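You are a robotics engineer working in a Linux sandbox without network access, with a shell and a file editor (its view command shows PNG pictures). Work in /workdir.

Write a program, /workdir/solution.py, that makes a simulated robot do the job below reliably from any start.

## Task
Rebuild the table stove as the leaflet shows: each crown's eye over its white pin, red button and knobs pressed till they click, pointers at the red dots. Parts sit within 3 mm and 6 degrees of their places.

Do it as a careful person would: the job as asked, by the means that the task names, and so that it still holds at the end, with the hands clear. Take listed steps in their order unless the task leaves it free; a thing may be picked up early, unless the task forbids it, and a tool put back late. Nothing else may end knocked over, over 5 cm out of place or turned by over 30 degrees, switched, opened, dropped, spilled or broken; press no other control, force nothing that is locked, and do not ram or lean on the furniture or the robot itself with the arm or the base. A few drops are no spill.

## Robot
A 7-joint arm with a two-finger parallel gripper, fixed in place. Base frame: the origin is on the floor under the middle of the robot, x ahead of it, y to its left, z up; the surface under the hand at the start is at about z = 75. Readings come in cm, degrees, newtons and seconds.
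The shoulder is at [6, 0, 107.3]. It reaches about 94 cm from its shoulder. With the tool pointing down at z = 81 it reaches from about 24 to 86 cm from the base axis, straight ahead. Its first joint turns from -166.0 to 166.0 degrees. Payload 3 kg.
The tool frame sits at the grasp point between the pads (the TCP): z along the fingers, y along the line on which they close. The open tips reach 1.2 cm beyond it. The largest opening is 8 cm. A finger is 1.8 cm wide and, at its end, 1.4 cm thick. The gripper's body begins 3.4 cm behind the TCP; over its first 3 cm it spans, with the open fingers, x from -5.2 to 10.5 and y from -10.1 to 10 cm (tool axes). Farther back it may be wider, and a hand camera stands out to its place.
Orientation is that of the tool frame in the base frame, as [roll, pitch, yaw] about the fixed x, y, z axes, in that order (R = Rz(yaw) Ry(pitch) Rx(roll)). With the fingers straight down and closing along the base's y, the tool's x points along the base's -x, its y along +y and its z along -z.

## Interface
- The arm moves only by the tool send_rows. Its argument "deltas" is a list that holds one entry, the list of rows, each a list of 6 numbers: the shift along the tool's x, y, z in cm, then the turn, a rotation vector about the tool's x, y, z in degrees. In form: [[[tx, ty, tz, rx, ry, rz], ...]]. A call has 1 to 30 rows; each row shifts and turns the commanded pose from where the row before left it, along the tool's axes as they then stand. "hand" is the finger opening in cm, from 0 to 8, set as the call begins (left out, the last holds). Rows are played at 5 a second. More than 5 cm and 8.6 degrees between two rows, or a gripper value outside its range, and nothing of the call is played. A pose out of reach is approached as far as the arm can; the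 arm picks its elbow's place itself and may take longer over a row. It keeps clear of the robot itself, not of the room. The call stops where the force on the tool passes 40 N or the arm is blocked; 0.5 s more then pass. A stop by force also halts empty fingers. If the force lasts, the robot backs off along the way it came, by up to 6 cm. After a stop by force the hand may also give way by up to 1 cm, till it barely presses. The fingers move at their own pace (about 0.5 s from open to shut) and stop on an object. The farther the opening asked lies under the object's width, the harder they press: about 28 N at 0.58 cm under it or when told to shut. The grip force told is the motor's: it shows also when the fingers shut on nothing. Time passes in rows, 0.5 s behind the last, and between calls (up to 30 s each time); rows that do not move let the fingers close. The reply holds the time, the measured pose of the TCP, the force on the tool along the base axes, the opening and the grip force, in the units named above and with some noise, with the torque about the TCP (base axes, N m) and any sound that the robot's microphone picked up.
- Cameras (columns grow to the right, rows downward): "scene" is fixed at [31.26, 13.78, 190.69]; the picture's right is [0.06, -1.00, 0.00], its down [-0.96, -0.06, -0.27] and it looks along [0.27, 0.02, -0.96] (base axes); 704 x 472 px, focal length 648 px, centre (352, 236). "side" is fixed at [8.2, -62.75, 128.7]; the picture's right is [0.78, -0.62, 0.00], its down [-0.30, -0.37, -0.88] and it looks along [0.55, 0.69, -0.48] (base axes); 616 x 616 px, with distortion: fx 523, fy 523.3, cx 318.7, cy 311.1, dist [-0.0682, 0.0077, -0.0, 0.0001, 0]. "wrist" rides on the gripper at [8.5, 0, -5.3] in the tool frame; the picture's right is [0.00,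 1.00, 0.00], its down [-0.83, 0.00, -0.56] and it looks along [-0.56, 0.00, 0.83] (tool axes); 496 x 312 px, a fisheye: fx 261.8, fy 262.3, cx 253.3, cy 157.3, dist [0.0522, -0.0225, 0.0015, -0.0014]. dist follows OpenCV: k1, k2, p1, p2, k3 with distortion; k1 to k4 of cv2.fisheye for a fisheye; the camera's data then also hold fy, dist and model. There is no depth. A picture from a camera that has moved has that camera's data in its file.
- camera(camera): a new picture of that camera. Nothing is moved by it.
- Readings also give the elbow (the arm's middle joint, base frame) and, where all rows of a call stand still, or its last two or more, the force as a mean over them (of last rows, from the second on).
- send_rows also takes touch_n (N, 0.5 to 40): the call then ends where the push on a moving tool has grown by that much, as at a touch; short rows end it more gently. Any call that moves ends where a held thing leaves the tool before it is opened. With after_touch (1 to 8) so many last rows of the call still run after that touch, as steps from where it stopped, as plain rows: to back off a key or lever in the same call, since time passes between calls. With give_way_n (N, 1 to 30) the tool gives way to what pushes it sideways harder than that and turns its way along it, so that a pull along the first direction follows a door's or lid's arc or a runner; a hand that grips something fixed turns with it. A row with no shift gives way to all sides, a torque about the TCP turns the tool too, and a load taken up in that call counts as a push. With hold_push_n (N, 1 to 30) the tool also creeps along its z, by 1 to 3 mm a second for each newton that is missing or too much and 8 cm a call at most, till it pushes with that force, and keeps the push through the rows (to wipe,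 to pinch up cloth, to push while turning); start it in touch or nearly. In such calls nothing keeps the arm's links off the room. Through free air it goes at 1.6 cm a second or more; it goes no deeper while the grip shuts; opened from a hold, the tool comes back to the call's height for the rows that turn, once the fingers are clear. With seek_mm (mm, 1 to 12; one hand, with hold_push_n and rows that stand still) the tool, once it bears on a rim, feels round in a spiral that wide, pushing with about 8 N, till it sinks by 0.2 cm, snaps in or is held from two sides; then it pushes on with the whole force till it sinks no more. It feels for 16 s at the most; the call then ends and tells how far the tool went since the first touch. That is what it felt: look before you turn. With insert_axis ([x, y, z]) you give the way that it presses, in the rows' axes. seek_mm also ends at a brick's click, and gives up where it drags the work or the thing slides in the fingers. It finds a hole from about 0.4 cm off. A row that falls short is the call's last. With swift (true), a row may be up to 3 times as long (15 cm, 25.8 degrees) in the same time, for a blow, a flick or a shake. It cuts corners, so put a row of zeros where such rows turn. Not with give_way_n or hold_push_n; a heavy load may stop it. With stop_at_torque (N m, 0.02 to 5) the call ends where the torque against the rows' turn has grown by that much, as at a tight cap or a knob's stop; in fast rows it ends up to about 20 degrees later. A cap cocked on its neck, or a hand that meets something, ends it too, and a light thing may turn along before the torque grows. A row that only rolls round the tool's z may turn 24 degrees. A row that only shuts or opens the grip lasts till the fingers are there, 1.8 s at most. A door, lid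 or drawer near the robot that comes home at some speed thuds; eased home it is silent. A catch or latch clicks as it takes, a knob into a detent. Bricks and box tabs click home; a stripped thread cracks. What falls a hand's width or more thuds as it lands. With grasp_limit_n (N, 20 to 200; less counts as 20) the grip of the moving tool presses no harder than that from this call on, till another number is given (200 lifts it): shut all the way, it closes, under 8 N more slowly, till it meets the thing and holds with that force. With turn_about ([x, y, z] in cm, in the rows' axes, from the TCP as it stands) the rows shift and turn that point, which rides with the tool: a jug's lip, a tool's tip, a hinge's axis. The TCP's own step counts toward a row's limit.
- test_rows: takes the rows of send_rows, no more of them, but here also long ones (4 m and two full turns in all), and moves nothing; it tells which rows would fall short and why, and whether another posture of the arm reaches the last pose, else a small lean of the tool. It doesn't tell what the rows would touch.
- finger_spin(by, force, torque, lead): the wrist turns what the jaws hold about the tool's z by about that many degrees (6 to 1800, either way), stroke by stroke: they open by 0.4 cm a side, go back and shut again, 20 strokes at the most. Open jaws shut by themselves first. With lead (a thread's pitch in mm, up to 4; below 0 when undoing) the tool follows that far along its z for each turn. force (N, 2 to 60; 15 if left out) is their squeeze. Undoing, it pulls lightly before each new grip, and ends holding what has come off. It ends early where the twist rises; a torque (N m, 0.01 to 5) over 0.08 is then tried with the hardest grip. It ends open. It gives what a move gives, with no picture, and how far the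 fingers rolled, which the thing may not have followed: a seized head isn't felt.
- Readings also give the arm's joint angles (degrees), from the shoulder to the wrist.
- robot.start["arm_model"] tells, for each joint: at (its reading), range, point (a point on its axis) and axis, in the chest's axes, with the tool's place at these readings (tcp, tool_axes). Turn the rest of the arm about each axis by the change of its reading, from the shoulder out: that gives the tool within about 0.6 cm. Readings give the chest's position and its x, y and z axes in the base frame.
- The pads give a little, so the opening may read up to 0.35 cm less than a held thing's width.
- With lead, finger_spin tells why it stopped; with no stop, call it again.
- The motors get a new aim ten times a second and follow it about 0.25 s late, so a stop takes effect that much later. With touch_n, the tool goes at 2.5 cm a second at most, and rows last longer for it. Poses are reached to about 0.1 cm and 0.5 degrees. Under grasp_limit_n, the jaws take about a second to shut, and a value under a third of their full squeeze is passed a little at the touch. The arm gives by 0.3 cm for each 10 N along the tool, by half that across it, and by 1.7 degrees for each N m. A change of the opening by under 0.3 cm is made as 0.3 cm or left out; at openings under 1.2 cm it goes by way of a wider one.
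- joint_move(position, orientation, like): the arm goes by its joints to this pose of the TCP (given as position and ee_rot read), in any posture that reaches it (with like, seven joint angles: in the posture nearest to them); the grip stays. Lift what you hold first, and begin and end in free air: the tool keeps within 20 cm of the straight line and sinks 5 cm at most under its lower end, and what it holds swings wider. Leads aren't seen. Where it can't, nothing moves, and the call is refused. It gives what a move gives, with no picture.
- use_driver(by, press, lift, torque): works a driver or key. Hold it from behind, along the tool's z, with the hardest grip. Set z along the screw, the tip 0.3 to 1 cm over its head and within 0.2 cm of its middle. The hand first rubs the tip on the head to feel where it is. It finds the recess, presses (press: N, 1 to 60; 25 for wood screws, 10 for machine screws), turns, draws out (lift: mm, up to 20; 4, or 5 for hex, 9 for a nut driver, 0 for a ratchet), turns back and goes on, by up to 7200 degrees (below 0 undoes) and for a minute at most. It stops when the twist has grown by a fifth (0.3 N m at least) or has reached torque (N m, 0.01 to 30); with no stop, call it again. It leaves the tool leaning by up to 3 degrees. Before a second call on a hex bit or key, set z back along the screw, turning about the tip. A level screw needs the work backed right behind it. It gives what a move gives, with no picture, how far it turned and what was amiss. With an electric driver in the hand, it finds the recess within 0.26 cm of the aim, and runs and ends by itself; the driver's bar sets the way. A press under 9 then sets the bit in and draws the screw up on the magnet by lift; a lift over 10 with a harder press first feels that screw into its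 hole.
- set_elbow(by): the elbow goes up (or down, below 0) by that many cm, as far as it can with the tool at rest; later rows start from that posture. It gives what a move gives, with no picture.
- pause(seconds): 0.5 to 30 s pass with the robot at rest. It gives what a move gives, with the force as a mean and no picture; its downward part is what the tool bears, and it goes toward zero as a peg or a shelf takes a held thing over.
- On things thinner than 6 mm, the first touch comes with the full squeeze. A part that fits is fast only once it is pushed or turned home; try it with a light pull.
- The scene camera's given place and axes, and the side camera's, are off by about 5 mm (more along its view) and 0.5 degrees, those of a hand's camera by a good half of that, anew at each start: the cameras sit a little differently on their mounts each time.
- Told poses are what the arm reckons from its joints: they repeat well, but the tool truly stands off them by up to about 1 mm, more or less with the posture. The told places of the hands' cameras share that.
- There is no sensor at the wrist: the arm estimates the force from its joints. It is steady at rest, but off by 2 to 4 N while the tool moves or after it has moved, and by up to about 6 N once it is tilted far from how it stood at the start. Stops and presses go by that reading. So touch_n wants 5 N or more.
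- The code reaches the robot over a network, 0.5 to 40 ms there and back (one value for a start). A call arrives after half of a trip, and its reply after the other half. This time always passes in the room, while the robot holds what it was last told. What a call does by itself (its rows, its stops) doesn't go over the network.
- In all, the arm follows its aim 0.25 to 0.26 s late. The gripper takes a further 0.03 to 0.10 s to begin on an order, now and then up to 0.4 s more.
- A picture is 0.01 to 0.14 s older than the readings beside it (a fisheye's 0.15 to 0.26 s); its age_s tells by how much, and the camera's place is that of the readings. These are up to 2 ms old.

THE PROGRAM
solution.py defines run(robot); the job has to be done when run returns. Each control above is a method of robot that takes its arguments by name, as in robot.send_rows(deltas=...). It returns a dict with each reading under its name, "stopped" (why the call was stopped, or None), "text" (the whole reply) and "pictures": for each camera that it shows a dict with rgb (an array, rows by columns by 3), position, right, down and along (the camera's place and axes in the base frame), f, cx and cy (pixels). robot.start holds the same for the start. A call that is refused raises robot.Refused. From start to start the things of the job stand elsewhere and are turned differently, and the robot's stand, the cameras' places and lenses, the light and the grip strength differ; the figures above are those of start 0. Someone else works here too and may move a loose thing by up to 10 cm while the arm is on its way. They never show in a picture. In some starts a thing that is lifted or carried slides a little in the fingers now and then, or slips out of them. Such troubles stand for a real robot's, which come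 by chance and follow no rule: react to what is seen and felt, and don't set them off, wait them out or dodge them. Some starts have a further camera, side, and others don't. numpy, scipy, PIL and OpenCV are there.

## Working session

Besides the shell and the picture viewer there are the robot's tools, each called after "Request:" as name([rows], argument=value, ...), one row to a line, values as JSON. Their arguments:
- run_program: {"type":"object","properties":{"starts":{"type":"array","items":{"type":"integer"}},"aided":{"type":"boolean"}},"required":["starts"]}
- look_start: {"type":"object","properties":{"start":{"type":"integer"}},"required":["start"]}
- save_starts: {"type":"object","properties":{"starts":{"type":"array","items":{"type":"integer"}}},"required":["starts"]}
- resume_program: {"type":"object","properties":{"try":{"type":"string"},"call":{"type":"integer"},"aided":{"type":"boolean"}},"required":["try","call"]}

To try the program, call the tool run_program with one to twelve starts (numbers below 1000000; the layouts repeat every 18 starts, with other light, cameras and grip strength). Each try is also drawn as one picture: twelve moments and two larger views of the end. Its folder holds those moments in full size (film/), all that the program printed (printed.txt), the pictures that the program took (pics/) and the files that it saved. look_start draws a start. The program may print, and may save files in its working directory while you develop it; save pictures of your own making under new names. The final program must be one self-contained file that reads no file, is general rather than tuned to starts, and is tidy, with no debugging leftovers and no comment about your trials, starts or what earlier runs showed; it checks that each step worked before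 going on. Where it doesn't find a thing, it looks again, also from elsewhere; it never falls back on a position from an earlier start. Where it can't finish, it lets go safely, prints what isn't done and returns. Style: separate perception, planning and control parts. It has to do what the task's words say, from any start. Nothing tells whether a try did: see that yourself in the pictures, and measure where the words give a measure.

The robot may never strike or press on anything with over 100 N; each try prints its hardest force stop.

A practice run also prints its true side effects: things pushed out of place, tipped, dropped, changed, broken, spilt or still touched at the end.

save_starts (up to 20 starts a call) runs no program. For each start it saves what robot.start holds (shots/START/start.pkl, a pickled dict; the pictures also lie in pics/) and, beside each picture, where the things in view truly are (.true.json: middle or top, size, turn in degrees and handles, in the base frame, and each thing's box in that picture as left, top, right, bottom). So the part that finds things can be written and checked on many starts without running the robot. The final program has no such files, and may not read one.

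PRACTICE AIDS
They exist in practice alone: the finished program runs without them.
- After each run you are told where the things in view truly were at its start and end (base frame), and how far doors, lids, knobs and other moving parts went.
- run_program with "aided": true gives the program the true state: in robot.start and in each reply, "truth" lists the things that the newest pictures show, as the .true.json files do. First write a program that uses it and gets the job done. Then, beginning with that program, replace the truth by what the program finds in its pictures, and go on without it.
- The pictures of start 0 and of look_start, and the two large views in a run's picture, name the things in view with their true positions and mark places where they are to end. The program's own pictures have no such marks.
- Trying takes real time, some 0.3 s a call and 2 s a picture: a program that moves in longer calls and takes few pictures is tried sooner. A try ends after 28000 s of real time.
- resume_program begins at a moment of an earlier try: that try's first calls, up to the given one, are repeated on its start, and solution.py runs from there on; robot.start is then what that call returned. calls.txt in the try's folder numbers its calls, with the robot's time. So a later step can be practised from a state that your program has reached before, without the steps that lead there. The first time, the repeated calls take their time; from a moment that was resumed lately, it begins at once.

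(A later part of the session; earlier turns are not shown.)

```bash
cd /workdir; cat src/f_control.py; sed -n 1,280p src/g_task.py
```

```text
# ============================================================================
# Control: moving, touching and gripping
# ============================================================================

TOUCH_FORCE, TAUT_FORCE, SEEK_FORCE, PRESS_FORCE = 6.0, 8.0, 10.0, 30.0
TUGS = 4
CLEAR_LEVEL = TABLE_LEVEL + 23
GIVE = 0.035  # cm by which the arm yields for each newton along the tool


class Setback(Exception):
    """A step did not go as planned."""


class Impasse(Exception):
    """The job can't be finished."""


class Arm:
    def __init__(self, robot):
        self.robot, self.state = robot, robot.start
        chest = pose(robot.start["chest position"], np.array(robot.start["chest axes"]).T)
        self.shoulder = carry(chest, robot.start["arm_model"]["point"][1])
        self.opening, self.clicks = robot.start["grip_width"], 0

    @property
    def pose(self):
        return pose(self.state["position"], Rotation.from_euler("xyz", self.state["ee_rot"], degrees=True).as_matrix())

    @property
    def roll(self):
        return self.state["joint angles"][6]

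    @property
    def elbow_drift(self):
        return abs(self.state["joint angles"][2])

    @property
    def heading(self):
        return lean_and_heading(self.pose)[1]

    @property
    def width(self):
        return self.state["grip_width"]

    @property
    def empty(self):
        """Whether the fingers have met."""
        return self.width < 0.05

    def play(self, poses, **options):
        """Go through the poses, a row for each; False if the robot stopped on the way."""
        self.opening = options.get("hand", self.opening)
        steps = [untwist(inverse(A) @ B) for A, B in zip([self.pose, *poses], poses)]
        rows = [[*map(float, step[:3]), *map(math.degrees, step[3:])] for step in steps]
        for first in range(0, len(rows), 30):
            self.state = self.robot.send_rows(deltas=[rows[first:first + 30]], **options)
            self.clicks += any(word in str(self.state.get("heard")) for word in ("snap", "click"))
            if self.state["stopped"]:
                return False
        return True

    def follow(self, poses, **options):
        """Go through poses in free air."""
        if not self.play(poses, **options):
            raise Setback(f"the arm was stopped ({self.state['stopped']})")
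        distance, angle = gap(self.pose, poses[-1])
        if distance > 1.0 or angle > 4:
            raise Setback("the arm fell short of its goal")

    def settle(self, goal, step=2.0):
        """Go to a pose in free air as exactly as the arm can."""
        self.follow(straight(self.pose, goal, step))
        distance, angle = gap(self.pose, goal)
        if distance > 0.06 or angle > 0.3:
            self.follow([goal])

    def rise_to(self, level):
        """Go straight up as far towards a level as the arm gets."""
        if self.pose[2, 3] < level - 0.5:
            self.play(straight(self.pose, shift(z=level - self.pose[2, 3]) @ self.pose, CARRY_SHIFT))

    def draw_in(self, bearing):
        """Go by the joints to a pose near the robot, with the elbow straight over the arm."""
        roll = float(np.clip(self.roll, *np.add(ROLL_LIMITS, (30, -30))))
        goal = drawn_in(bearing, roll)
        self.rise_to(CLEAR_LEVEL)
        self.state = self.robot.joint_move(
            position=goal[:3, 3].tolist(), like=[bearing, -30, 0, 142, 0, 68, roll],
            orientation=Rotation.from_matrix(goal[:3, :3]).as_euler("xyz", degrees=True).tolist())
        if gap(self.pose, goal)[0] > 3:
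            raise Setback("the arm could not be drawn in")

    def rest(self):
        """Stand still; returns the mean force on the tool."""
        self.play([self.pose] * 3)
        return np.array(self.state.get("mean force", self.state["force"]))

    def grip(self, opening):
        if opening != self.opening:
            self.play([self.pose] * 4, hand=float(opening))

    def feel(self, way, step, force=TOUCH_FORCE):
        """Move by the vector `way` until something is touched; True if it was."""
        start = self.pose
        return not self.play(straight(start, pose(way) @ start, step), touch_n=force)

    def seek(self, direction):
        """Bear on a rim and feel round in a small spiral till the held part sinks in."""
        axis = self.pose[:3, :3].T @ direction
        self.play([self.pose] * 3, hold_push_n=SEEK_FORCE, seek_mm=3.0, insert_axis=axis.tolist())

    def pinch_up(self):
        """Bear lightly on what the open fingers touch and shut them."""
        self.play([self.pose] * 6, hold_push_n=TOUCH_FORCE + 2)
        self.play([self.pose] * 6, hold_push_n=TOUCH_FORCE + 2, hand=0.0)

    def tug(self, poses, least):
        """Pull through close-set poses, past the first `least` only while something resists.

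        Where the arm is held back, it eases off and pulls again.
        """
        done, tugs = 0, 0
        while done < len(poses) and tugs < TUGS and (done < least or math.hypot(*self.state["force"][:2]) > TAUT_FORCE):
            if self.play(poses[done:done + 4]):
                done += 4
            else:
                done, tugs, least = max(done - 8, 0), tugs + 1, max(least, done + 4)
                self.play(straight(self.pose, poses[done], 0.5))

    def press_until_click(self, direction, idle):
        """Push harder step by step till a click is heard or the force allowed is reached."""
        for _ in range(12):
            if self.clicks or (idle - self.state["force"]) @ direction > PRESS_FORCE:
                break
            self.play([pose(direction * 0.08 * k) @ self.pose for k in (1, 2)])

    def ease(self, direction, idle):
        """Take the push along a direction off the tool."""
        push = (idle - self.state["force"]) @ direction
        if push > 4:
            self.play([pose(-direction * GIVE * (push - 3)) @ self.pose])


class Cameras:
    def __init__(self, robot, arm):
        self.robot, self.arm = robot, arm
        self.mount = inverse(arm.pose) @ View(robot.start["pictures"]["wrist"]).told
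        self.corrections = {}

    def view(self, name):
        return View(self.robot.camera(camera=name)["pictures"][name], self.corrections.get(name))

    def wrist(self):
        """A wrist picture taken at rest, with the fingers masked out."""
        self.arm.rest()
        return self.view("wrist").behind([(finger_shadow(self.arm.width), self.arm.pose)])
# ============================================================================
# The job: look, take, carry, seat and check each part in turn
# ============================================================================

STEPS, SETBACKS = 30, 5  # how many steps a part may take, and how often the same setback may befall it
PULLS, RETURNS = 7, 5  # how often a caught cloth is pulled at, and how often it is then moved towards its place
ENTRY = {RING: 0.5, LARGE_CROWN: 0.9, SMALL_CROWN: 0.9, LARGE_LID: 0.7, SMALL_LID: 0.7,
         SUPPORT: 0.7, KNOB: 1.4, BUTTON: 1.0}  # height over its seat at which a part begins to engage
CLICKING = (KNOB, BUTTON)
AT_A_GLANCE, ON_CLOSE_LOOK, ON_INSPECTION = (0.26, 0.28, 3.5), (0.32, 0.38, 5.0), (0.4, 0.6, 6.0)


def misplacement(part, stove):
    """How far a part is off its seat: sideways (cm), upwards at its rim (cm) and in turn (degrees)."""
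    error = inverse(stove @ part.seat) @ part.pose
    height = error[2, 3] + part.kind.radius * math.sin(math.radians(min(lean_of(error), 90)))
    twisted = abs(wrap(yaw_of(error), part.kind.period)) if part.kind.period else 0.0
    return np.array([math.hypot(*carry(error, part.kind.middle)[:2]), height, twisted])


class Job:
    def __init__(self, robot):
        self.arm = Arm(robot)
        self.cameras = Cameras(robot, self.arm)
        self.place = Workplace()
        self.first_view = View(robot.start["pictures"]["scene"])
        self.held = self.grasp = self.goal = self.tangle = None
        self.shunned, self.side, self.disturbed, self.cloth_astray = [], -1, False, False

    # ---- getting about ------------------------------------------------------

    def room(self, *without):
        return Room(self.place, self.arm.shoulder, self.held, *without)

    def travel(self, goal, load=None):
        if self.arm.elbow_drift > (75 if self.held else 48):
            self.arm.draw_in(Posture(self.arm.shoulder, self.arm.pose).bearing)
        if self.held:
            load = load_of(self.held.kind, self.grasp)
        legs = route(self.room(), self.arm.pose, self.arm.roll, goal, self.arm.width, load)
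        if legs is None:
            raise Setback("there is no free way")
        for leg in legs:
            try:
                self.arm.follow(leg)
            finally:
                self.check_grip()

    def park(self):
        """Move the arm out of the scene camera's sight."""
        if self.place.board is None:
            ahead = carry(self.first_view.frame, (0, 0, 110))
            self.arm.draw_in(math.degrees(math.atan2(ahead[1], ahead[0])) + 75 * self.side)
        else:
            self.travel(drawn_in(yaw_of(self.place.board) + 90 + 65 * self.side))

    # ---- looking -------------------------------------------------------------

    def views_of(self, point, distance, tilts):
        """Wrist pictures of a point from different sides, as far as the arm gets there."""
        self.arm.grip(8.0)
        views = []
        for tool in viewpoints(self.room(), self.cameras.mount, point, distance, tilts, self.arm.heading):
            self.travel(tool)
            views.append(self.cameras.wrist())
        return views

    def read_furniture(self, view, stove):
        """Note the stove, the board and the leaflet as a scene picture shows them."""
        board = find_board(view, stove)
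        if board.score < CREDIBLE and self.place.board is None:
            raise Setback("the board is not to be seen")
        if board.score >= CREDIBLE:
            self.place.board = board.pose
        self.place.move_stove(stove)
        leaflet = find_leaflet(view, self.place.board)
        self.place.leaflet = leaflet.pose if leaflet.score > CREDIBLE else leaflet_stand(self.place.board)

    def get_bearings(self):
        """Find the stove, then calibrate both cameras on it."""
        view = self.first_view
        for _ in range(4):
            try:
                stove = find_stove(view)
                if stove.score < CREDIBLE:
                    raise Setback("the stove is not to be seen")
                self.read_furniture(view, stove.pose)
                self.calibrate_wrist_camera()
                self.calibrate_scene_camera()
                return
            except Setback as setback:
                print(f"Looking again: {setback}.")
                self.park()
                self.side = -self.side
                view = self.cameras.view("scene")
        raise Setback("the stove was not found")

    def calibrate_wrist_camera(self):
        views = self.views_of(self.place.stove[:3, 3], 25, (0, -20, 20, 0, 20, -20))
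        if len(views) < 3:
            raise Setback("the stove is out of reach")
        rough = best_fits(FITTINGS, [self.place.stove], views, 3.0, leeway(1, 1, 1, 2, 2, 3), 2, reaches=COARSE)[0]
        stove, correction = calibrate(views, rough.pose)
        if min(rate(FITTINGS, stove, [view]) for view in views) < CREDIBLE:
            raise Setback("the stove is not where it was seen")
        self.cameras.corrections["wrist"] = correction
        self.place.move_stove(stove)

    def calibrate_scene_camera(self):
        self.park()
        view, stove = self.cameras.view("scene"), self.place.stove
        seen = best_fits(FITTINGS, [stove], [view], 2.5, leeway(2, 2, 1.5, 0.01, 0.01, 1))[0]
        if seen.score < CREDIBLE:
            raise Setback("the stove is not where it was seen")
        view.place(stove @ inverse(seen.pose) @ view.frame)
        self.cameras.corrections["scene"] = inverse(view.told) @ view.frame
        self.read_furniture(view, stove)
        self.place.take_stock(view)

    def survey(self):
        """Look over the whole table again; returns the picture."""
        self.park()
        view = self.cameras.view("scene")
        masked = [view.behind(self.place.seated_bodies())]
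        if fit(FITTINGS, self.place.stove, masked, leeway(0.1, 0.1, 0.1, 0.1, 0.1, 0.2), least=0.2).score < CONVINCING:
            self.find_moved_stove(view)
        self.read_furniture(view, self.place.stove)
        self.place.take_stock(view)
        return view

    def find_moved_stove(self, view):
        self.place.move_stove(find_stove(view, self.place.seated_solids()).pose)
        if not self.track_stove(self.views_of(self.place.stove[:3, 3], 30, (0, 0))):
            raise Setback("the stove is not to be seen")

    def track_stove(self, views, about=np.eye(4)):
        """Measure the stove anew, most exactly around a place on it; False if it isn't there."""
        if not views:
            return False
        views = [view.behind(self.place.part_bodies()) for view in views]
        slack = leeway(0.15, 0.15, *((0.1, 0.15, 0.15) if len(views) > 1 else (0.01, 0.02, 0.02)), 0.3)
        found = fit(FITTINGS, self.place.stove, views, slack, about, least=0.1)
        if found.score < CONVINCING:
            found = by_score([found, *best_fits(FITTINGS, [self.place.stove], views, 2.0, leeway(1, 1, 0.4, 2, 2, 3),
                                                about=about, reaches=COARSE, least=0.1)])[0]
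        if found.score >= CREDIBLE:
            self.place.move_stove(found.pose)
        return found.score >= CREDIBLE

    def track_board(self, views, point):
        """Measure the board anew, most exactly around a point."""
        views = [view.behind(self.place.bodies()) for view in views]
        found = fit(BOARD, self.place.board, views, leeway(0.1, 0.1, 0.002, 0.002, 0.002, 0.1),
                    pose(carry(inverse(self.place.board), point)), least=0.05)
        if found.score > CONVINCING:
            self.place.board = found.pose

    def examine(self, part, point):
        """Look closely at a point, from further sides if the part's turn is in doubt; True if it is there."""
        kind, views = part.kind, []
        for tilts in ((0, 0), (-12, -12, -12)):
            views += self.views_of(point, 17 + kind.radius, tilts)
            if not views:
                return False
            self.track_board(views, point)
            masked = [view.behind(self.place.fixed_bodies(part)) for view in views]
            found = find_near(part, point, masked, self.place)
            middle = carry(found.pose, kind.middle)
            if (found.score < CREDIBLE or np.linalg.norm(middle - point) > 7
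                    or any(p.seated and p.kind is kind and p.overlaps(kind, middle) for p in self.place.parts)):
                return False
            self.place.note(part, found.pose)
            if marks_seen(kind, found.pose, masked) > CREDIBLE:
                break
            point = middle
        part.on_cloth = kind is SUPPORT and any(
            find_cloth(view, self.place, part.middle, kind.radius + 0.3) is not None for view in views)
        return True

    def search_views(self):
        """Pictures that between them show the whole table: from either side, then with the wrist camera."""
        yield self.survey()
        self.side = -self.side
        yield self.survey()
        for spot in sorted(self.place.spots(27), key=lambda point: np.linalg.norm(point - self.place.stove[:3, 3])):
            yield from self.views_of(spot, 38, (0,))

    def locate(self, part):
        """Find a loose part: where it was last seen, else wherever a picture suggests; True if found."""
        if part.pose is not None and self.examine(part, part.middle):
            return True
        part.pose, tried = None, []
        for view in self.search_views():
            fresh = distinct([*tried, *self.place.candidates(part, view)], 2.0)[len(tried):]
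            for point in fresh[:2]:
                tried.append(point)
                if self.examine(part, point):
                    return True
        part.pose = None
        return self.examine(part, carry(self.place.stove @ part.seat, part.kind.middle))

    # ---- taking and holding ----------------------------------------------------

    def approach(self, part, plan):
        """Bring the hand over a part and look once more; False if it lies otherwise than planned."""
        grasp, source = plan
        self.arm.grip(grasp.opening)
        self.travel(backed_off(source @ grasp.take, 4.0))
        view = self.cameras.wrist().behind(self.place.fixed_bodies(part))
        found = refit(part.kind, source, [view], leeway(0.12, 0.12, 0.05, 0.4, 0.4, 0.6), grasp.take)
        if found.score < (FAINT + CREDIBLE) / 2:
            raise Setback("it is no longer where it was")
        part.pose = found.pose
        return gap(found.pose, source)[1] < 6

    def take(self, part, targets=None, least=0.1, barred=()):
        """Pick up a part so that it can be brought to one of its targets; False if there is no way."""
        for _ in range(3):
            plan = plan_grasp(self.room(part), part, targets, [*self.shunned, *barred], least)
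            if plan is None:
                return False
            if self.approach(part, plan):
                self.close_on(part, plan.grasp)
                self.lift(4.5)
                return True
        raise Setback("it is not clear how it lies")

    def close_on(self, part, grasp):
        goal = part.pose @ grasp.take
        self.arm.settle(backed_off(goal, 2.4))
        for _ in range(2):
            way = goal[:3, 3] - self.arm.pose[:3, 3]
            if np.linalg.norm(way) > 0.25:
                self.arm.feel(way, 0.25, TOUCH_FORCE + 1)
        if gap(self.arm.pose, goal)[0] > 0.35:
            self.shunned.append(goal)
            raise Setback("the hand met something on its way down")
        self.arm.grip(0.0)
        if self.arm.empty or abs(self.arm.width - grasp.width) > (0.8 if part.kind.wide else 0.4):
            raise Setback("the fingers did not close on it")
        self.held, self.grasp, self.shunned = part, grasp, []

    def lift(self, height):
        part = self.held
        stopped = self.arm.feel(height * (part.pose[:3, 2] if lean_of(part.pose) < 5 else UP), 0.5, 2 * TOUCH_FORCE)
        self.check_grip()
        if stopped:
            self.release()
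            raise Setback("it does not come away")
        part.clicked = False

    def check_grip(self):
        """Notice a part that has left the fingers; it is first looked for under the hand."""
        if self.held and (self.arm.empty or self.arm.width < self.grasp.width - 0.9):
            self.held.pose = self.place.flat_on_ground(self.arm.pose @ inverse(self.grasp.hold))
            self.held, self.disturbed = None, True
            raise Setback("it slipped out of the fingers")

    def look_at_hand(self):
        """Measure how the part sits in the fingers; returns the picture."""
        view = self.cameras.wrist()
        self.check_grip()
        found = find_in_hand(self.held.kind, self.arm.pose, self.grasp.hold, view)
        if found.score < FAINT:
            raise Setback("it does not sit in the fingers as it should")
        self.held.pose = found.pose
        self.grasp = self.grasp._replace(hold=inverse(found.pose) @ self.arm.pose)
        return view

    def release(self):
        """Open the fingers where they are and draw them clear."""
        self.held.pose, self.held = self.arm.pose @ inverse(self.grasp.hold), None
        self.arm.grip(release_opening(self.grasp))
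        self.arm.follow(straight(self.arm.pose, backed_off(self.arm.pose, 5.5), 1.2))

    def lower_to(self, resting):
        """Carry the held part over a pose, lower it till it touches and let it go."""
        self.travel(shift(z=3.0) @ resting @ self.grasp.hold)
        idle = self.arm.rest()
        self.arm.feel(-UP * 3.2, 0.2)
```

```bash
cd /workdir; sed -n 281,650p src/g_task.py
```

```text
        self.check_grip()
        self.arm.ease(-UP, idle)
        self.release()

    def set_down(self):
        """Stand the held part on a free spot."""
        part, room = self.held, self.room()
        part.pose = self.arm.pose @ inverse(self.grasp.hold)
        resting = plan_set_down(room, part.kind, self.grasp, free_spots(self.place, room, part)[:16:4])
        if resting is None:
            raise Setback("there is no place to set it down")
        self.lower_to(resting)
        part.pose = self.place.flat_on_ground(part.pose)

    def let_go(self):
        """Get back to an empty, open hand above the work."""
        try:
            self.check_grip()
            if self.held:
                self.disturbed = True
                self.arm.play(straight(self.arm.pose, shift(z=2.5) @ self.arm.pose, 1.0))
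                self.set_down()
        except Setback as setback:
            print(f"While setting it down: {setback}.")
        if self.held:
            self.arm.feel(-UP * (self.arm.pose[2, 3] - TABLE_LEVEL), 0.4)
            self.held.pose, self.held = self.arm.pose @ inverse(self.grasp.hold), None
        self.arm.grip(min(8.0, max(self.arm.opening, self.arm.width + 1.0, 1.3)))
        if self.arm.pose[2, 3] < TABLE_LEVEL + 25:
            self.arm.play(straight(self.arm.pose, backed_off(self.arm.pose, 4.0), 1.2))

    # ---- seating ---------------------------------------------------------------

    def seats(self, part):
        return twins(part.kind, self.place.stove @ part.seat)

    def over_seat(self, part, height):
        """The tool's pose that holds the part at a height over its seat."""
        twin = nearest_twin(part.kind, self.place.stove @ part.seat, self.goal)
        if not part.kind.period:
            twin = twin @ turn("z", yaw_of(inverse(twin) @ self.goal))
        return twin @ shift(z=height) @ self.grasp.hold

    def bring_to_seat(self, part):
        """Carry the held part over its seat; a support stays higher, as it may have sagged on the way."""
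        _, self.goal = plan_release(self.room(), part.kind, self.seats(part), self.grasp)
        if self.goal is None:
            raise Setback("it can't be seated as it is held")
        self.travel(self.over_seat(part, ENTRY[part.kind] + (6.5 if part.kind is SUPPORT else 2.5)))

    def line_up(self, part):
        """Hold the part just over its seat, judging both in the same picture."""
        height = ENTRY[part.kind] + 0.7
        for _ in range(6):
            planned = self.grasp.hold
            if not self.track_stove([self.look_at_hand()], part.seat):
                raise Setback("the stove is not where it was seen")
            distance, angle = gap(self.arm.pose, self.over_seat(part, height))
            if distance < 0.3 and angle < 2:
                return
            if gap(planned, self.grasp.hold)[1] > 8 and not can_hold(self.room(), part.kind, [self.goal], [self.grasp]):
                self.bring_to_seat(part)
            else:
                self.arm.settle(self.over_seat(part, height), DESCENT_SHIFT)

    def insert(self, part):
        """Lower the part into its seat by touch; True if it went home."""
        self.arm.settle(self.over_seat(part, ENTRY[part.kind] + 0.3))
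        down, home = -self.place.stove[:3, 2], self.over_seat(part, 0.0)[:3, 3]
        idle, self.arm.clicks = self.arm.rest(), 0

        def way_left():
            return (home - self.arm.pose[:3, 3]) @ down

        for force in (TOUCH_FORCE, TOUCH_FORCE + 1):
            if way_left() > 0.2:
                self.arm.feel(down * (way_left() + 0.2), 0.1, force)
        self.check_grip()
        if way_left() > 0.4 and not part.kind.wide:
            self.arm.seek(down)
            self.check_grip()
        done = way_left() < (0.33 if part.kind.wide else 0.4)
        if done and part.kind in CLICKING:
            self.arm.press_until_click(down, idle)
            done = part.clicked = self.arm.clicks > 0
        self.arm.ease(down, idle)
        return done

    def seat(self, part):
        self.look_at_hand()
        self.bring_to_seat(part)
        for _ in range(4):
            self.line_up(part)
            if self.insert(part):
                self.release()
                return
            self.arm.feel(self.place.stove[:3, 2], 0.4, 2 * TOUCH_FORCE)
            self.arm.settle(self.over_seat(part, ENTRY[part.kind] + 0.7), DESCENT_SHIFT)
        raise Setback("it does not go into its seat")

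    # ---- checking ----------------------------------------------------------------

    def sits_well(self, part, views, limits):
        """Judge from pictures whether a part is on its seat, its marks included."""
        kind, views = part.kind, [view.behind(self.place.bodies(part)) for view in views]
        found = fit_turn(kind, self.place.stove @ part.seat, views, ON_SEAT, pose(kind.middle), 0.15)
        if found.score < CREDIBLE or marks_seen(kind, found.pose, views) < FAINT:
            return False
        part.pose = found.pose
        return bool((misplacement(part, self.place.stove) < limits).all())

    def passes_close_look(self, part, limits):
        middle = carry(self.place.stove @ part.seat, part.kind.middle)
        views = self.views_of(middle, 17 + part.kind.radius, (0, 0, 0))
        return self.track_stove(views, part.seat) and self.sits_well(part, views, limits)

    def is_home(self, part):
        """Whether a part that counts as loose is on its seat after all, as when it fell onto it."""
        near = (misplacement(part, self.place.stove) < 2 * np.array(ON_CLOSE_LOOK)).all()
        return near and (part.clicked or part.kind not in CLICKING) and self.passes_close_look(part, ON_CLOSE_LOOK)

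    def verify(self, part):
        """Check the seating from where the hand is and, in doubt, from more sides."""
        self.arm.grip(8.0)
        views = [self.cameras.wrist()]
        return (self.track_stove(views, part.seat) and self.sits_well(part, views, AT_A_GLANCE)
                or self.passes_close_look(part, ON_CLOSE_LOOK))

    def inspect(self):
        """Look the stove over; a part that no longer sits right counts as loose again."""
        for _ in range(2):
            views = self.views_of(self.place.stove[:3, 3], 28, (0, 0, 0))
            if self.track_stove(views):
                break
            self.survey()
        else:
            raise Setback("the stove is not to be seen")
        for part in reversed(self.place.parts):
            if part.seated and share_in_sight(part.kind.model, part.pose,
                                              [view.behind(self.place.bodies(part)) for view in views]) > 0.3:
                part.seated = self.sits_well(part, views, ON_INSPECTION) or self.passes_close_look(part, ON_INSPECTION)
        self.disturbed = False

    # ---- a cloth that clings to a pan support --------------------------------------

    def look_at_cloth(self, point):
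        """The points covered by the cloth near a point, from a picture that has it in the middle."""
        cloth = None
        for tilt in (12, 0, 24):
            for view in self.views_of(point, 48, (tilt,)):
                cloth = find_cloth(view, self.place, point, 35)
            if cloth is not None:
                if np.linalg.norm(cloth.mean(0) - point) < 7:
                    break
                point = cloth.mean(0)
        if cloth is None:
            raise Setback("the cloth is not to be seen")
        return cloth

    def find_anchor(self, home):
        """Measure the table's front edge; returns the pose of a support that is hooked on it."""
        guess = place_at_edge(self.room(), home)
        views = self.views_of(guess[:3, 3], 25, (0, 0))
        if not views or (edge := find_table_edge(views, guess)).score < CONVINCING:
            raise Setback("the table's edge is not to be seen")
        return hooked_on(edge.pose)

    def clear_lane(self, part):
        self.place.reserved = lane = lane_between(self.place, self.tangle.anchor[:3, 3], self.tangle.home)
        for other in self.place.parts:
            if (other is not part and not other.seated and other.pose is not None
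                    and distance_to(lane, other.middle) < other.kind.radius + 1 and self.locate(other)):
                self.move_aside(other)

    def drag(self, part, cloth, goal, swing):
        """Move a support with its cloth to a pose, or as far as one grasp allows, turning it by about `swing`."""
        way, covered = part.pose[:3, 3] - goal[:3, 3], grasps_under(cloth, part.pose)
        for share, spare in [(0, 0), *itertools.product((0.25, 0.45, 0.65), (0, -45, 45, -90, 90))]:
            stop = self.place.flat_on_ground(pose(share * way) @ goal) if share else goal

            def targets(source, stop=stop, spare=spare):
                return [nearest_twin(SUPPORT, stop, turn("z", swing) @ source) @ turn("z", spare)]

            if self.take(part, targets, barred=covered):
                self.look_at_hand()
                self.lower_to(*targets(part.pose))
                return
        raise Setback("no grasp is in reach")

    def untangle(self, part):
        """The next step in freeing a support: hook it on the table's edge, or pull the cloth off it there."""
        cloth = self.look_at_cloth(part.middle)
        tangle = self.tangle = self.tangle or Tangle(cloth.mean(0), part.pose, self.find_anchor(cloth.mean(0)))
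        snag = find_snag(part.middle, cloth)
        swing = swing_to_trail(tangle.anchor, part.middle, snag)
        if tangle.pulls == PULLS:
            self.drag(part, cloth, tangle.origin, swing)
            raise Impasse(f"a cloth is caught fast on the {part.name}")
        self.clear_lane(part)
        hooked = nearest_twin(SUPPORT, tangle.anchor, part.pose)
        aside, inwards, _ = carry(inverse(tangle.anchor), part.pose[:3, 3])
        if abs(aside) < 4 and abs(inwards) < 1.5 and gap(part.pose, hooked)[1] < 15 and abs(swing) < 55:
            self.pinch_cloth(plan_pinch(self.room(part), part.middle, snag, cloth))
            self.pull_cloth(plan_pull(self.room(part), part.middle, snag, self.arm.pose[:3, 3]))
        else:
            self.drag(part, cloth, tangle.anchor, swing)

    def pinch_cloth(self, tool):
        if tool is None:
            raise Setback("the cloth is out of reach")
        self.arm.grip(7.0)
        self.travel(shift(z=5) @ tool)
        self.arm.feel(-UP * 7.5, 0.3, TOUCH_FORCE + 1)
        self.arm.pinch_up()
        if self.arm.empty:
            raise Setback("the fingers did not close on the cloth")

    def drop_cloth(self):
        self.tangle.cloth = self.arm.pose[:3, 3]
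        self.arm.grip(5.0)
        self.arm.rise_to(self.arm.pose[2, 3] + 8)

    def pull_cloth(self, pull):
        """Wind the pinched cloth round the fingers, pull it slowly through the waypoints and unwind it."""
        arm = self.arm
        if len(pull) < 3:
            raise Setback("there is no room to pull the cloth")
        self.tangle.pulls += 1
        arm.play(straight(arm.pose, pose(pull[0][:3, 3], arm.pose[:3, :3]), 1.0))
        unwound = arm.roll
        arm.play(sweep(arm.shoulder, arm.pose, arm.roll, pull[0]))
        arm.tug(through(pull, 0.2), len(through(pull[:6], 0.2)))
        arm.play([shift(z=2 * s) @ arm.pose @ turn("z", s * (unwound - arm.roll)) for s in np.linspace(0, 1, 30)])
        self.drop_cloth()

    def put_cloth_back(self, part):
        """The next step in bringing the freed cloth home: in the fingers, or with the support as a rake."""
        tangle = self.tangle
        self.place.reserved = cloth = self.look_at_cloth(tangle.cloth)
        middle = tangle.cloth = cloth.mean(0)
        stray = distance_to(middle[None], tangle.home)
        if stray < 3.5 or tangle.returns == RETURNS:
            self.tangle, self.disturbed = None, True
            self.cloth_astray |= bool(stray > 5)
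            return
        tangle.returns += 1
        room = self.room()
        pinch, goal = reaching_out(room, middle + 1.5 * UP), plan_cloth_release(room, middle, tangle.home)
        if pinch is not None and goal is not None and gap(pinch, goal)[0] > 6:
            self.pinch_cloth(pinch)
            self.travel(goal, HANGING_CLOTH)
            self.drop_cloth()
        elif not self.rake(part, rake_stroke(self.place, cloth, tangle.home)):
            tangle.returns = RETURNS

    def rake(self, part, stroke):
        """Take the support along as much of a stroke as the arm reaches; False if that is too little."""
        if not (can_hold(self.room(part), SUPPORT, twins(SUPPORT, stroke[0]), GRASPS[SUPPORT]) and any(
                self.take(part, lambda _, end=end: twins(SUPPORT, end)) for end in stroke[:len(stroke) // 2:-2])):
            return False
        self.look_at_hand()
        if tools := plan_stroke(self.room(), stroke, self.grasp):
            self.travel(tools[0])
            self.arm.play(tools, touch_n=2 * TOUCH_FORCE)
            self.arm.follow(through([self.arm.pose, shift(z=3) @ self.arm.pose, shift(z=3) @ tools[0]], 1.2))
            self.check_grip()
        self.set_down()
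        return True

    # ---- the leaflet's steps -----------------------------------------------------

    def move_aside(self, part, least=0.1):
        """Stand a part upright on a free spot; False if there is no way to take it."""
        if not self.take(part, least=least):
            return False
        self.set_down()
        return True

    def make_room(self, part):
        """For a part that can't be seated from where it lies: move it, or else what hems it in."""
        if self.move_aside(part):
            return
        for other in self.place.neighbours(part):
            if plan_grasp(self.room(part, other), part, shunned=self.shunned):
                if self.locate(other) and self.move_aside(other):
                    return
        self.shunned = []
        if not self.move_aside(part, least=-0.3):
            raise Setback("no grasp is in reach")

    def uncover(self, part):
        """For a crown that is not to be seen: move its lid aside if that stands raised; True if it did."""
        lid = self.place.lid_of(part)
        if lid is None or not self.locate(lid) or lid.pose[2, 3] < self.place.ground(lid.middle) + 0.8:
            return False
        self.place.reserved = lid.middle[None]
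        return self.move_aside(lid)

    def advance(self, part):
        """Seat a part, or do what has to be done first."""
        found = self.locate(part)
        part.seated = found and self.is_home(part)
        if self.disturbed:
            self.inspect()
        if part is not self.next_part():
            return
        for other in self.place.in_the_way(part):
            other.seated = False
            if self.locate(other) and self.place.on_stove(other.middle):
                self.make_room(other)
                return
        if not found:
            if not self.uncover(part):
                raise Setback("it is not to be seen")
        elif part.on_cloth:
            self.untangle(part)
        elif self.tangle and part.kind is SUPPORT:
            self.put_cloth_back(part)
        elif self.take(part, lambda _: self.seats(part)):
            self.seat(part)
            part.seated = self.verify(part)
            if not part.seated:
                self.disturbed = True
                raise Setback("it does not sit right")
        else:
            self.make_room(part)

    def next_part(self):
        return next((part for part in self.place.parts if not part.seated), None)

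    def rebuild(self):
        self.get_bearings()
        steps, setbacks = collections.Counter(), collections.Counter()
        while max(steps.values(), default=0) < STEPS and max(setbacks.values(), default=0) < SETBACKS:
            part = self.next_part()
            steps[part] += 1
            try:
                if part is None:
                    self.inspect()
                    if self.next_part() is None:
                        return
                else:
                    self.advance(part)
            except Setback as setback:
                print(f"The {part.name if part else 'last look'}: {setback}.")
                setbacks[part, str(setback)] += 1
                self.let_go()
        raise Impasse("too many attempts have failed")

    def undone(self):
        undone = [f"the {part.name} is not on its seat" for part in self.place.parts if not part.seated]
        return undone + (["a cloth is not back in its place"] if self.tangle or self.cloth_astray else [])


def run(robot):
    job = Job(robot)
    try:
        job.rebuild()
        job.park()
    except (Setback, Impasse, robot.Refused) as setback:
        print(f"Stopped: {setback}.")
        job.let_go()
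    undone = job.undone()
    print(f"Not done: {'; '.join(undone)}." if undone else "The stove is rebuilt.")
```

```bash
cd /workdir; cat dev/lib.py dev/q2.py dev/t90.py dev/f.sh; cat dev/tail.py; cat dev/ed.py; ls runs/065_start132 runs/065_start132/pics | head -30; ls runs/065_start132/pics | tail -60
```

```text
import glob,pickle,sys,os,time
sys.path.insert(0,'/workdir/dev')
from mont import mont
for f in sorted(glob.glob('/workdir/src/*.py')): exec(compile(open(f).read(),f,'exec'))
def load(run): return {s['name']:s for s in pickle.load(open(glob.glob(f'/workdir/runs/{run}*/shots.pkl')[0],'rb'))}
def draw(view,items,centre=None,size=None,sc=3,gamma=0.65):
    im=(255*(view.rgb[:,:,::-1]/255.)**gamma).astype(np.uint8)
    o=np.zeros(2)
    if centre is not None:
        c=view.project(np.array(centre,float)); o=np.round(c-size/2)
        im=cv2.warpAffine(im,np.float32([[1,0,-o[0]],[0,1,-o[1]]]),(size,size))
    im=cv2.resize(im,None,fx=sc,fy=sc,interpolation=cv2.INTER_CUBIC)
    for m,T in items:
        ol=Outline(m,T,view,3.0)
        if not len(ol.points): continue
        ol.search(T,2.0); ms=ol.misses(T)
        for p,me,d in zip(ol.pixels(T),ol.merit,ms):
            col=(0,255,0) if me>0.4 and abs(d)<0.7 else (0,0,255)
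            q=((p-o+0.5)*sc-0.5)*8
            cv2.circle(im,(int(q[0]),int(q[1])),6,col,-1,cv2.LINE_AA,3)
    return im
def rect(view,T,half,res):
    hx,hy=(half,half) if np.isscalar(half) else half
    X,Y=np.meshgrid(np.arange(-hx,hx,res),np.arange(hy,-hy,-res))
    return np.clip(sample(view.rgb,view.project(carry(T,np.stack([X,Y,0*X],-1))))[:,:,::-1],0,255).astype(np.uint8)
import json
def st(i): return pickle.load(open(f'/workdir/shots/{i}/start.pkl','rb'))
def truth(i):
    d={}
    for f in glob.glob(f'/workdir/shots/{i}/pics/*.true.json'):
        for t in json.load(open(f))['things']: d[(t['name'],tuple(t['centre']))]=t
    return list(d.values())
def tool_of(p): return pose(p['tcp'],Rotation.from_euler('xyz',p['ee_rot'],degrees=True).as_matrix())
def P(T): return f"({T[0,3]:.2f} {T[1,3]:.2f} {T[2,3]:.2f} yaw {yaw_of(T):.1f} lean {lean_of(T):.1f})"
def U(T): u=untwist(T); return f"[{u[0]:.2f} {u[1]:.2f} {u[2]:.2f} | {np.degrees(u[3]):.1f} {np.degrees(u[4]):.1f} {np.degrees(u[5]):.1f}]"
def place_of(i):
    d=pickle.load(open('/workdir/dev/places.pkl','rb'))[i]; w=Workplace(); w.stove,w.board,w.leaflet=d['stove'],d['board'],d['leaflet']
    for p,T in zip(w.parts,d['parts']): p.pose=T
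    return w
def desc(sh,T):
    p=Posture(sh,T); l,h=lean_and_heading(T); return f"head {h:.0f} lean {np.degrees(np.linalg.norm(l)):.0f} reach {p.reach:.1f} bend {p.bend:.0f} swiv {p.swivel:.0f} roll {p.roll:.0f}"
import re
class Rec:
    def __init__(s,run):
        s.dir=glob.glob(f'/workdir/runs/{run}*')[0]; s.log=pickle.load(open(s.dir+'/rec.pkl','rb')); s.txt=open(s.dir+'/log.txt').read()
        m=re.findall(r'corr \[(.*?)\]',s.txt); u=np.array(m[-1].replace('|','').split(),float) if m else np.zeros(6); s.corr=twist(np.r_[u[:3],np.radians(u[3:])])
    def state(s,i):
        while 'position' not in s.log[i][2]: i-=1
        return s.log[i][2]
    def tool(s,i): r=s.state(i); return pose(r['position'],Rotation.from_euler('xyz',r['ee_rot'],degrees=True).as_matrix())
    def pics(s,a,b): return [i for i in range(a,min(b+1,len(s.log))) if s.log[i][0]=='camera']
    def view(s,i):
        (n,p),=s.log[i][2]['pictures'].items(); p=dict(p); p['rgb']=cv2.imdecode(p['rgb'],1)
        return View(p,s.corr).behind([(finger_shadow(s.state(i)['grip_width']),s.tool(i))]) if n=='wrist' else View(p)
def grid(ims,n,path='/workdir/v/a.png'):
    ims=list(ims)
    while len(ims)%n: ims.append(0*ims[0])
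    cv2.imwrite(path,np.vstack([np.hstack(ims[i:i+n]) for i in range(0,len(ims),n)]))
class Replay:
    class Refused(Exception): pass
    class End(Exception): pass
    def __init__(s,run,upto=10**9):
        s.rec=Rec(run); s.i=0; s.upto=upto; s.start=s._dec(s.rec.log[0][2])
    def _dec(s,o):
        o=dict(o)
        if 'pictures' in o: o['pictures']={n:{**p,'rgb':cv2.imdecode(p['rgb'],1)} for n,p in o['pictures'].items()}
        return o
    def __getattr__(s,n):
        def call(**k):
            s.i+=1
            if s.i>s.upto or s.rec.log[s.i][0]!=n: raise Replay.End(f'{s.i} {n}')
            return s._dec(s.rec.log[s.i][2])
        return call
exec(open('/workdir/dev/lib.py').read())
r=Rec(sys.argv[1]); ids=r.pics(int(sys.argv[2]),int(sys.argv[3])); print(ids)
ims=[]
for i in ids:
    v=r.view(i); im=(255*(v.rgb[:,:,::-1]/255.)**0.75).astype(np.uint8); im=cv2.resize(im,(744,468),interpolation=cv2.INTER_CUBIC); cv2.putText(im,str(i),(10,30),0,1,(0,255,0),2); ims.append(im)
grid(ims,2)
exec(open('dev/lib.py').read())
r=Rec('061_start38'); snap=pickle.load(open(r.dir+'/snap.pkl','rb')); s=snap[max(k for k in snap if k<416)]
w=Workplace(); w.stove,w.board,w.leaflet=s['stove'],s['board'],s['leaflet']
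for p,(T,se) in zip(w.parts,s['parts']): p.pose,p.seated=T,se
views=[r.view(418),r.view(421)]
lid=w.parts[4]; lid.pose=pose((43.57,29.25,75))
f=find_near(lid,lid.middle,views,w); print(f.score,P(f.pose))
cr=w.parts[2]; cr.pose=None
g=find_near(cr,np.array([43.6,28.3,76]),views,w); print(g.score,P(g.pose))
grid([draw(v,[(lid.kind.model,f.pose)],(43.6,28.3,76),200) for v in views],2)
#!/bin/bash
grep -v "  fit in\|  identify\|turn in\|is_home\|candidates\|find_snag\|swing_to\|draw_in" /workdir/runs/$1/log.txt | awk -F'[# ]' -v a=$2 -v b=$3 '$2>=a && $2<b' | cut -c1-${4:-180}
# ---- development only ----
import pickle, time, sys, traceback
def _P(T): return None if T is None else f"({T[0,3]:.2f} {T[1,3]:.2f} {T[2,3]:.2f} yaw {yaw_of(T):.1f} lean {lean_of(T):.1f})"
def _U(T): u=untwist(T); return f"[{u[0]:.2f} {u[1]:.2f} {u[2]:.2f} | {np.degrees(u[3]):.1f} {np.degrees(u[4]):.1f} {np.degrees(u[5]):.1f}]"
class _Rec:
    def __init__(s,r): s.r=r; s.start=r.start; s.Refused=r.Refused; s.log=[('start',None,r.start)]; s.last=r.start
    def __getattr__(s,n):
        def call(**k):
            out=getattr(s.r,n)(**k); s.log.append((n,k,out))
            if n!='camera':
                s.last=out
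                if out.get('stopped') or out.get('heard') or 'short' in out.get('text',''): _say('   !',str(out.get('stopped'))[:60],out.get('heard'),out['position'],out['force'],out['grip_width'], 'SHORT' if 'short' in out['text'] else '')
            return out
        return call
_R=[None]; _LOG=[]
def _say(*a):
    line=f"#{len(_R[0].log)-1} t{_R[0].last['clock']:.0f} "+' '.join(map(str,a)); _LOG.append(line)
    if _VERBOSE: _print(line)
_VERBOSE=False; _print=print
def print(*a): _say('>>>',*a); _VERBOSE or _print(_LOG[-1])
def _wrap(owner,name,fmt):
    f=getattr(owner,name) if owner else globals()[name]
    def g(*a,**k):
        r=f(*a,**k)
        try: _say(name,fmt(r,*a))
        except Exception as e: _say(name,'fmt',repr(e))
        return r
    if owner: setattr(owner,name,g)
    else: globals()[name]=g
def _desc(T):
    p=Posture(np.array([6,0,107.3]),T); l,h=lean_and_heading(T); return f"head {h:.0f} lean {np.degrees(np.linalg.norm(l)):.0f} reach {p.reach:.1f} bend {p.bend:.0f} roll {p.roll:.0f}"
_wrap(None,'calibrate',lambda r,v,s:f"{len(v)} views stove {_P(r[0])} corr {_U(r[1])} rates {[round(float(rate(FITTINGS,r[0],[x])),2) for x in v]}")
_wrap(Workplace,'take_stock',lambda r,w,*a:'; '.join(f"{p.name} {_P(p.pose)}" for p in w.parts if not p.seated))
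_wrap(Job,'examine',lambda r,j,p,pt:f"{p.name} at {np.round(pt,1)} -> {r} {_P(p.pose)}")
_wrap(None,'find_in_hand',lambda r,k,tool,hold,v:f"score {r.score:.2f} change {_U(inverse(hold)@inverse(r.pose)@tool)} width {_R[0].last['grip_width']}")
_wrap(None,'plan_grasp',lambda r,room,p,*a:f"{p.name} "+(f"cost {r.grasp.cost:.1f} {_U(r.grasp.take@DOWN)} {_desc(r.source@r.grasp.take)}" if r else 'NONE'))
_wrap(None,'plan_set_down',lambda r,room,k,g,s:f"{_P(r)} {_desc(r@g.hold)}")
_wrap(Workplace,'candidates',lambda r,w,p,v:f"{p.name} {[np.round(x,1).tolist() for x in r]}")
_wrap(Job,'insert',lambda r,j,p:f"{p.name} {r} left {_U(inverse(j.over_seat(p,0))@j.arm.pose)} {_desc(j.arm.pose)} j7 {j.arm.roll}")
_wrap(Job,'sits_well',lambda r,j,p,v,l:f"{p.name} {r} {len(v)}v {_U(inverse(j.place.stove@p.seat)@p.pose)} sight {share_in_sight(p.kind.model,p.pose,[x.behind(j.place.bodies(p)) for x in v]):.2f}")
_wrap(Arm,'draw_in',lambda r,a,b:f"{b:.0f} {a.state['joint angles']}")
_wrap(Job,'advance',lambda r,j,p:f"==== {p.name} {p.seated}")
_wrap(Job,'inspect',lambda r,j:f"==== {[p.name for p in j.place.parts if not p.seated]}")
_wrap(None,'find_stove',lambda r,*a:f"{r.score:.2f} {_P(r.pose)}")
_fit0=fit; _id0=identify; _ft0=fit_turn
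def fit(*a,**k):
    r=_fit0(*a,**k); c=sys._getframe(1).f_code.co_name
    if c in('find_near','track_stove','track_board','survey'): _say('  fit in',c,f"score {r.score:.2f} change {_U(inverse(a[1]@(a[4] if len(a)>4 else np.eye(4)))@r.pose@(a[4] if len(a)>4 else np.eye(4)))}")
    return r
def fit_turn(*a,**k):
    r=_ft0(*a,**k); c=sys._getframe(1).f_code.co_name
    if c in('refit','sits_well') and a[0].marks: _say('  turn in',c,f"score {r.score:.2f} marks {marks_seen(a[0],r.pose,a[2]):.2f} change {_U(inverse(a[1])@r.pose)}")
    return r
_rf0=refit
def refit(*a,**k):
    r=_rf0(*a,**k)
    if sys._getframe(1).f_code.co_name=='approach': _say('  refit',f"score {r.score:.2f} marks {marks_seen(a[0],r.pose,a[2]):.2f} change {_U(inverse(a[1])@r.pose)}")
    return r
def identify(*a,**k):
    r=_id0(*a,**k)
    if sys._getframe(1).f_code.co_name=='find_near': _say('  identify',f"{len(a[2])} views score {r.score:.2f} marks {marks_seen(a[0],r.pose,a[2]):.2f} {_P(r.pose)}")
    return r
_SNAP={}
def _snap(j):
    w=j.place
    return dict(stove=w.stove,board=w.board,leaflet=w.leaflet,parts=[(p.pose,p.seated) for p in w.parts],corr=dict(j.cameras.corrections),mount=j.cameras.mount,shoulder=j.arm.shoulder,side=j.side,opening=j.arm.opening)
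_adv0=Job.advance
def _adv(j,p):
    _SNAP[len(_R[0].log)-1]=_snap(j); return _adv0(j,p)
Job.advance=_adv
_wrap(Job,'is_home',lambda r,j,p:f"{p.name} {r}")
_wrap(Job,'look_at_cloth',lambda r,j,p:f"{np.round(r.mean(0),1)} area {len(r)/4:.0f} home {j.tangle and np.round(j.tangle.home,1)}")
_wrap(None,'plan_pinch',lambda r,*a:f"{_P(r)} {_desc(r)}")
_wrap(None,'plan_cloth_release',lambda r,*a:r is not None and f"{_P(r)} {_desc(r)}")
_wrap(None,'rake_stroke',lambda r,*a:f"{_P(r[0])} -> {_P(r[-1])}")
_wrap(None,'plan_pull',lambda r,*a:f"{len(r)} {_P(r[0])} {_desc(r[0])} -> {_P(r[-1])} {_desc(r[-1])}")
_wrap(None,'find_table_edge',lambda r,v,g:f"{r.score:.2f} {_P(r.pose)} {_U(inverse(g)@r.pose)}")
_wrap(None,'swing_to_trail',lambda r,*a:f'{r:.0f}')
_wrap(Arm,'pinch_up',lambda r,a:f'{a.state["position"]} {a.state["force"]} width {a.width}')
_wrap(None,'find_snag',lambda r,s,c:f'{np.round(r-s,1)}')
_tug0=Arm.tug
def _tug(a,*poses):
    n=len(_R[0].log); _tug0(a,*poses)
    _say('   tug',a.width,' '.join(f"{o['position'][0]:.1f}:{-o['force'][0]:.0f}"+('!' if o['stopped'] else '') for _,_,o in _R[0].log[n-1:]))
Arm.tug=_tug
_run=run
def run(robot):
    _R[0]=_Rec(robot); t0=time.process_time()
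    try: _run(_R[0])
    except Exception: _print(traceback.format_exc())
    finally:
        _say('cpu',round(time.process_time()-t0))
        open('log.txt','w').write('\n'.join(_LOG)+'\n')
        for n,k,o in _R[0].log:
            for p in o.get('pictures',{}).values(): p['rgb']=cv2.imencode('.png',np.asarray(p['rgb'],np.uint8))[1]
        pickle.dump(_R[0].log,open('rec.pkl','wb')); pickle.dump(_SNAP,open('snap.pkl','wb'))
def sub(f,a,b,n=1):
    s=open(f).read(); assert s.count(a)>=1,(f,a); open(f,'w').write(s.replace(a,b) if n==0 else s.replace(a,b,n))
def between(f,a,b,new):
    s=open(f).read(); i=s.index(a); j=s.index(b,i) if b else len(s); open(f,'w').write(s[:i]+new+s[j:])
A,B,C,D,E,F,G=[f'/workdir/src/{x}.py' for x in ('a_geometry','b_models','c_camera','d_perception','e_planning','f_control','g_task')]
TAIL='/workdir/dev/tail.py'
runs/065_start132:
calls.txt
film
film.png
log.txt
pics
printed.txt
rec.pkl
snap.pkl
solution.py

runs/065_start132/pics:
000_scene.json
000_scene.png
000_side.json
000_side.png
000_wrist.json
000_wrist.png
004_wrist.json
004_wrist.png
007_wrist.json
007_wrist.png
011_wrist.json
011_wrist.png
016_wrist.json
016_wrist.png
020_wrist.json
020_wrist.png
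024_wrist.json
024_wrist.png
759_wrist.json
759_wrist.png
770_wrist.json
770_wrist.png
796_wrist.json
796_wrist.png
801_wrist.json
801_wrist.png
805_wrist.json
805_wrist.png
809_wrist.json
809_wrist.png
812_wrist.json
812_wrist.png
815_wrist.json
815_wrist.png
818_wrist.json
818_wrist.png
821_wrist.json
821_wrist.png
826_wrist.json
826_wrist.png
833_wrist.json
833_wrist.png
837_wrist.json
837_wrist.png
841_wrist.json
841_wrist.png
853_wrist.json
853_wrist.png
864_wrist.json
864_wrist.png
876_wrist.json
876_wrist.png
902_wrist.json
902_wrist.png
907_wrist.json
907_wrist.png
911_wrist.json
911_wrist.png
914_wrist.json
914_wrist.png
917_wrist.json
917_wrist.png
922_wrist.json
922_wrist.png
929_wrist.json
929_wrist.png
932_wrist.json
932_wrist.png
936_wrist.json
936_wrist.png
940_wrist.json
940_wrist.png
953_wrist.json
953_wrist.png
965_wrist.json
965_wrist.png
977_wrist.json
977_wrist.png
```

```bash
cd /workdir; dev/f.sh runs/065_start132 380 560 2>/dev/null | cut -c1-220 | head -120
```

```text
(no output)
```

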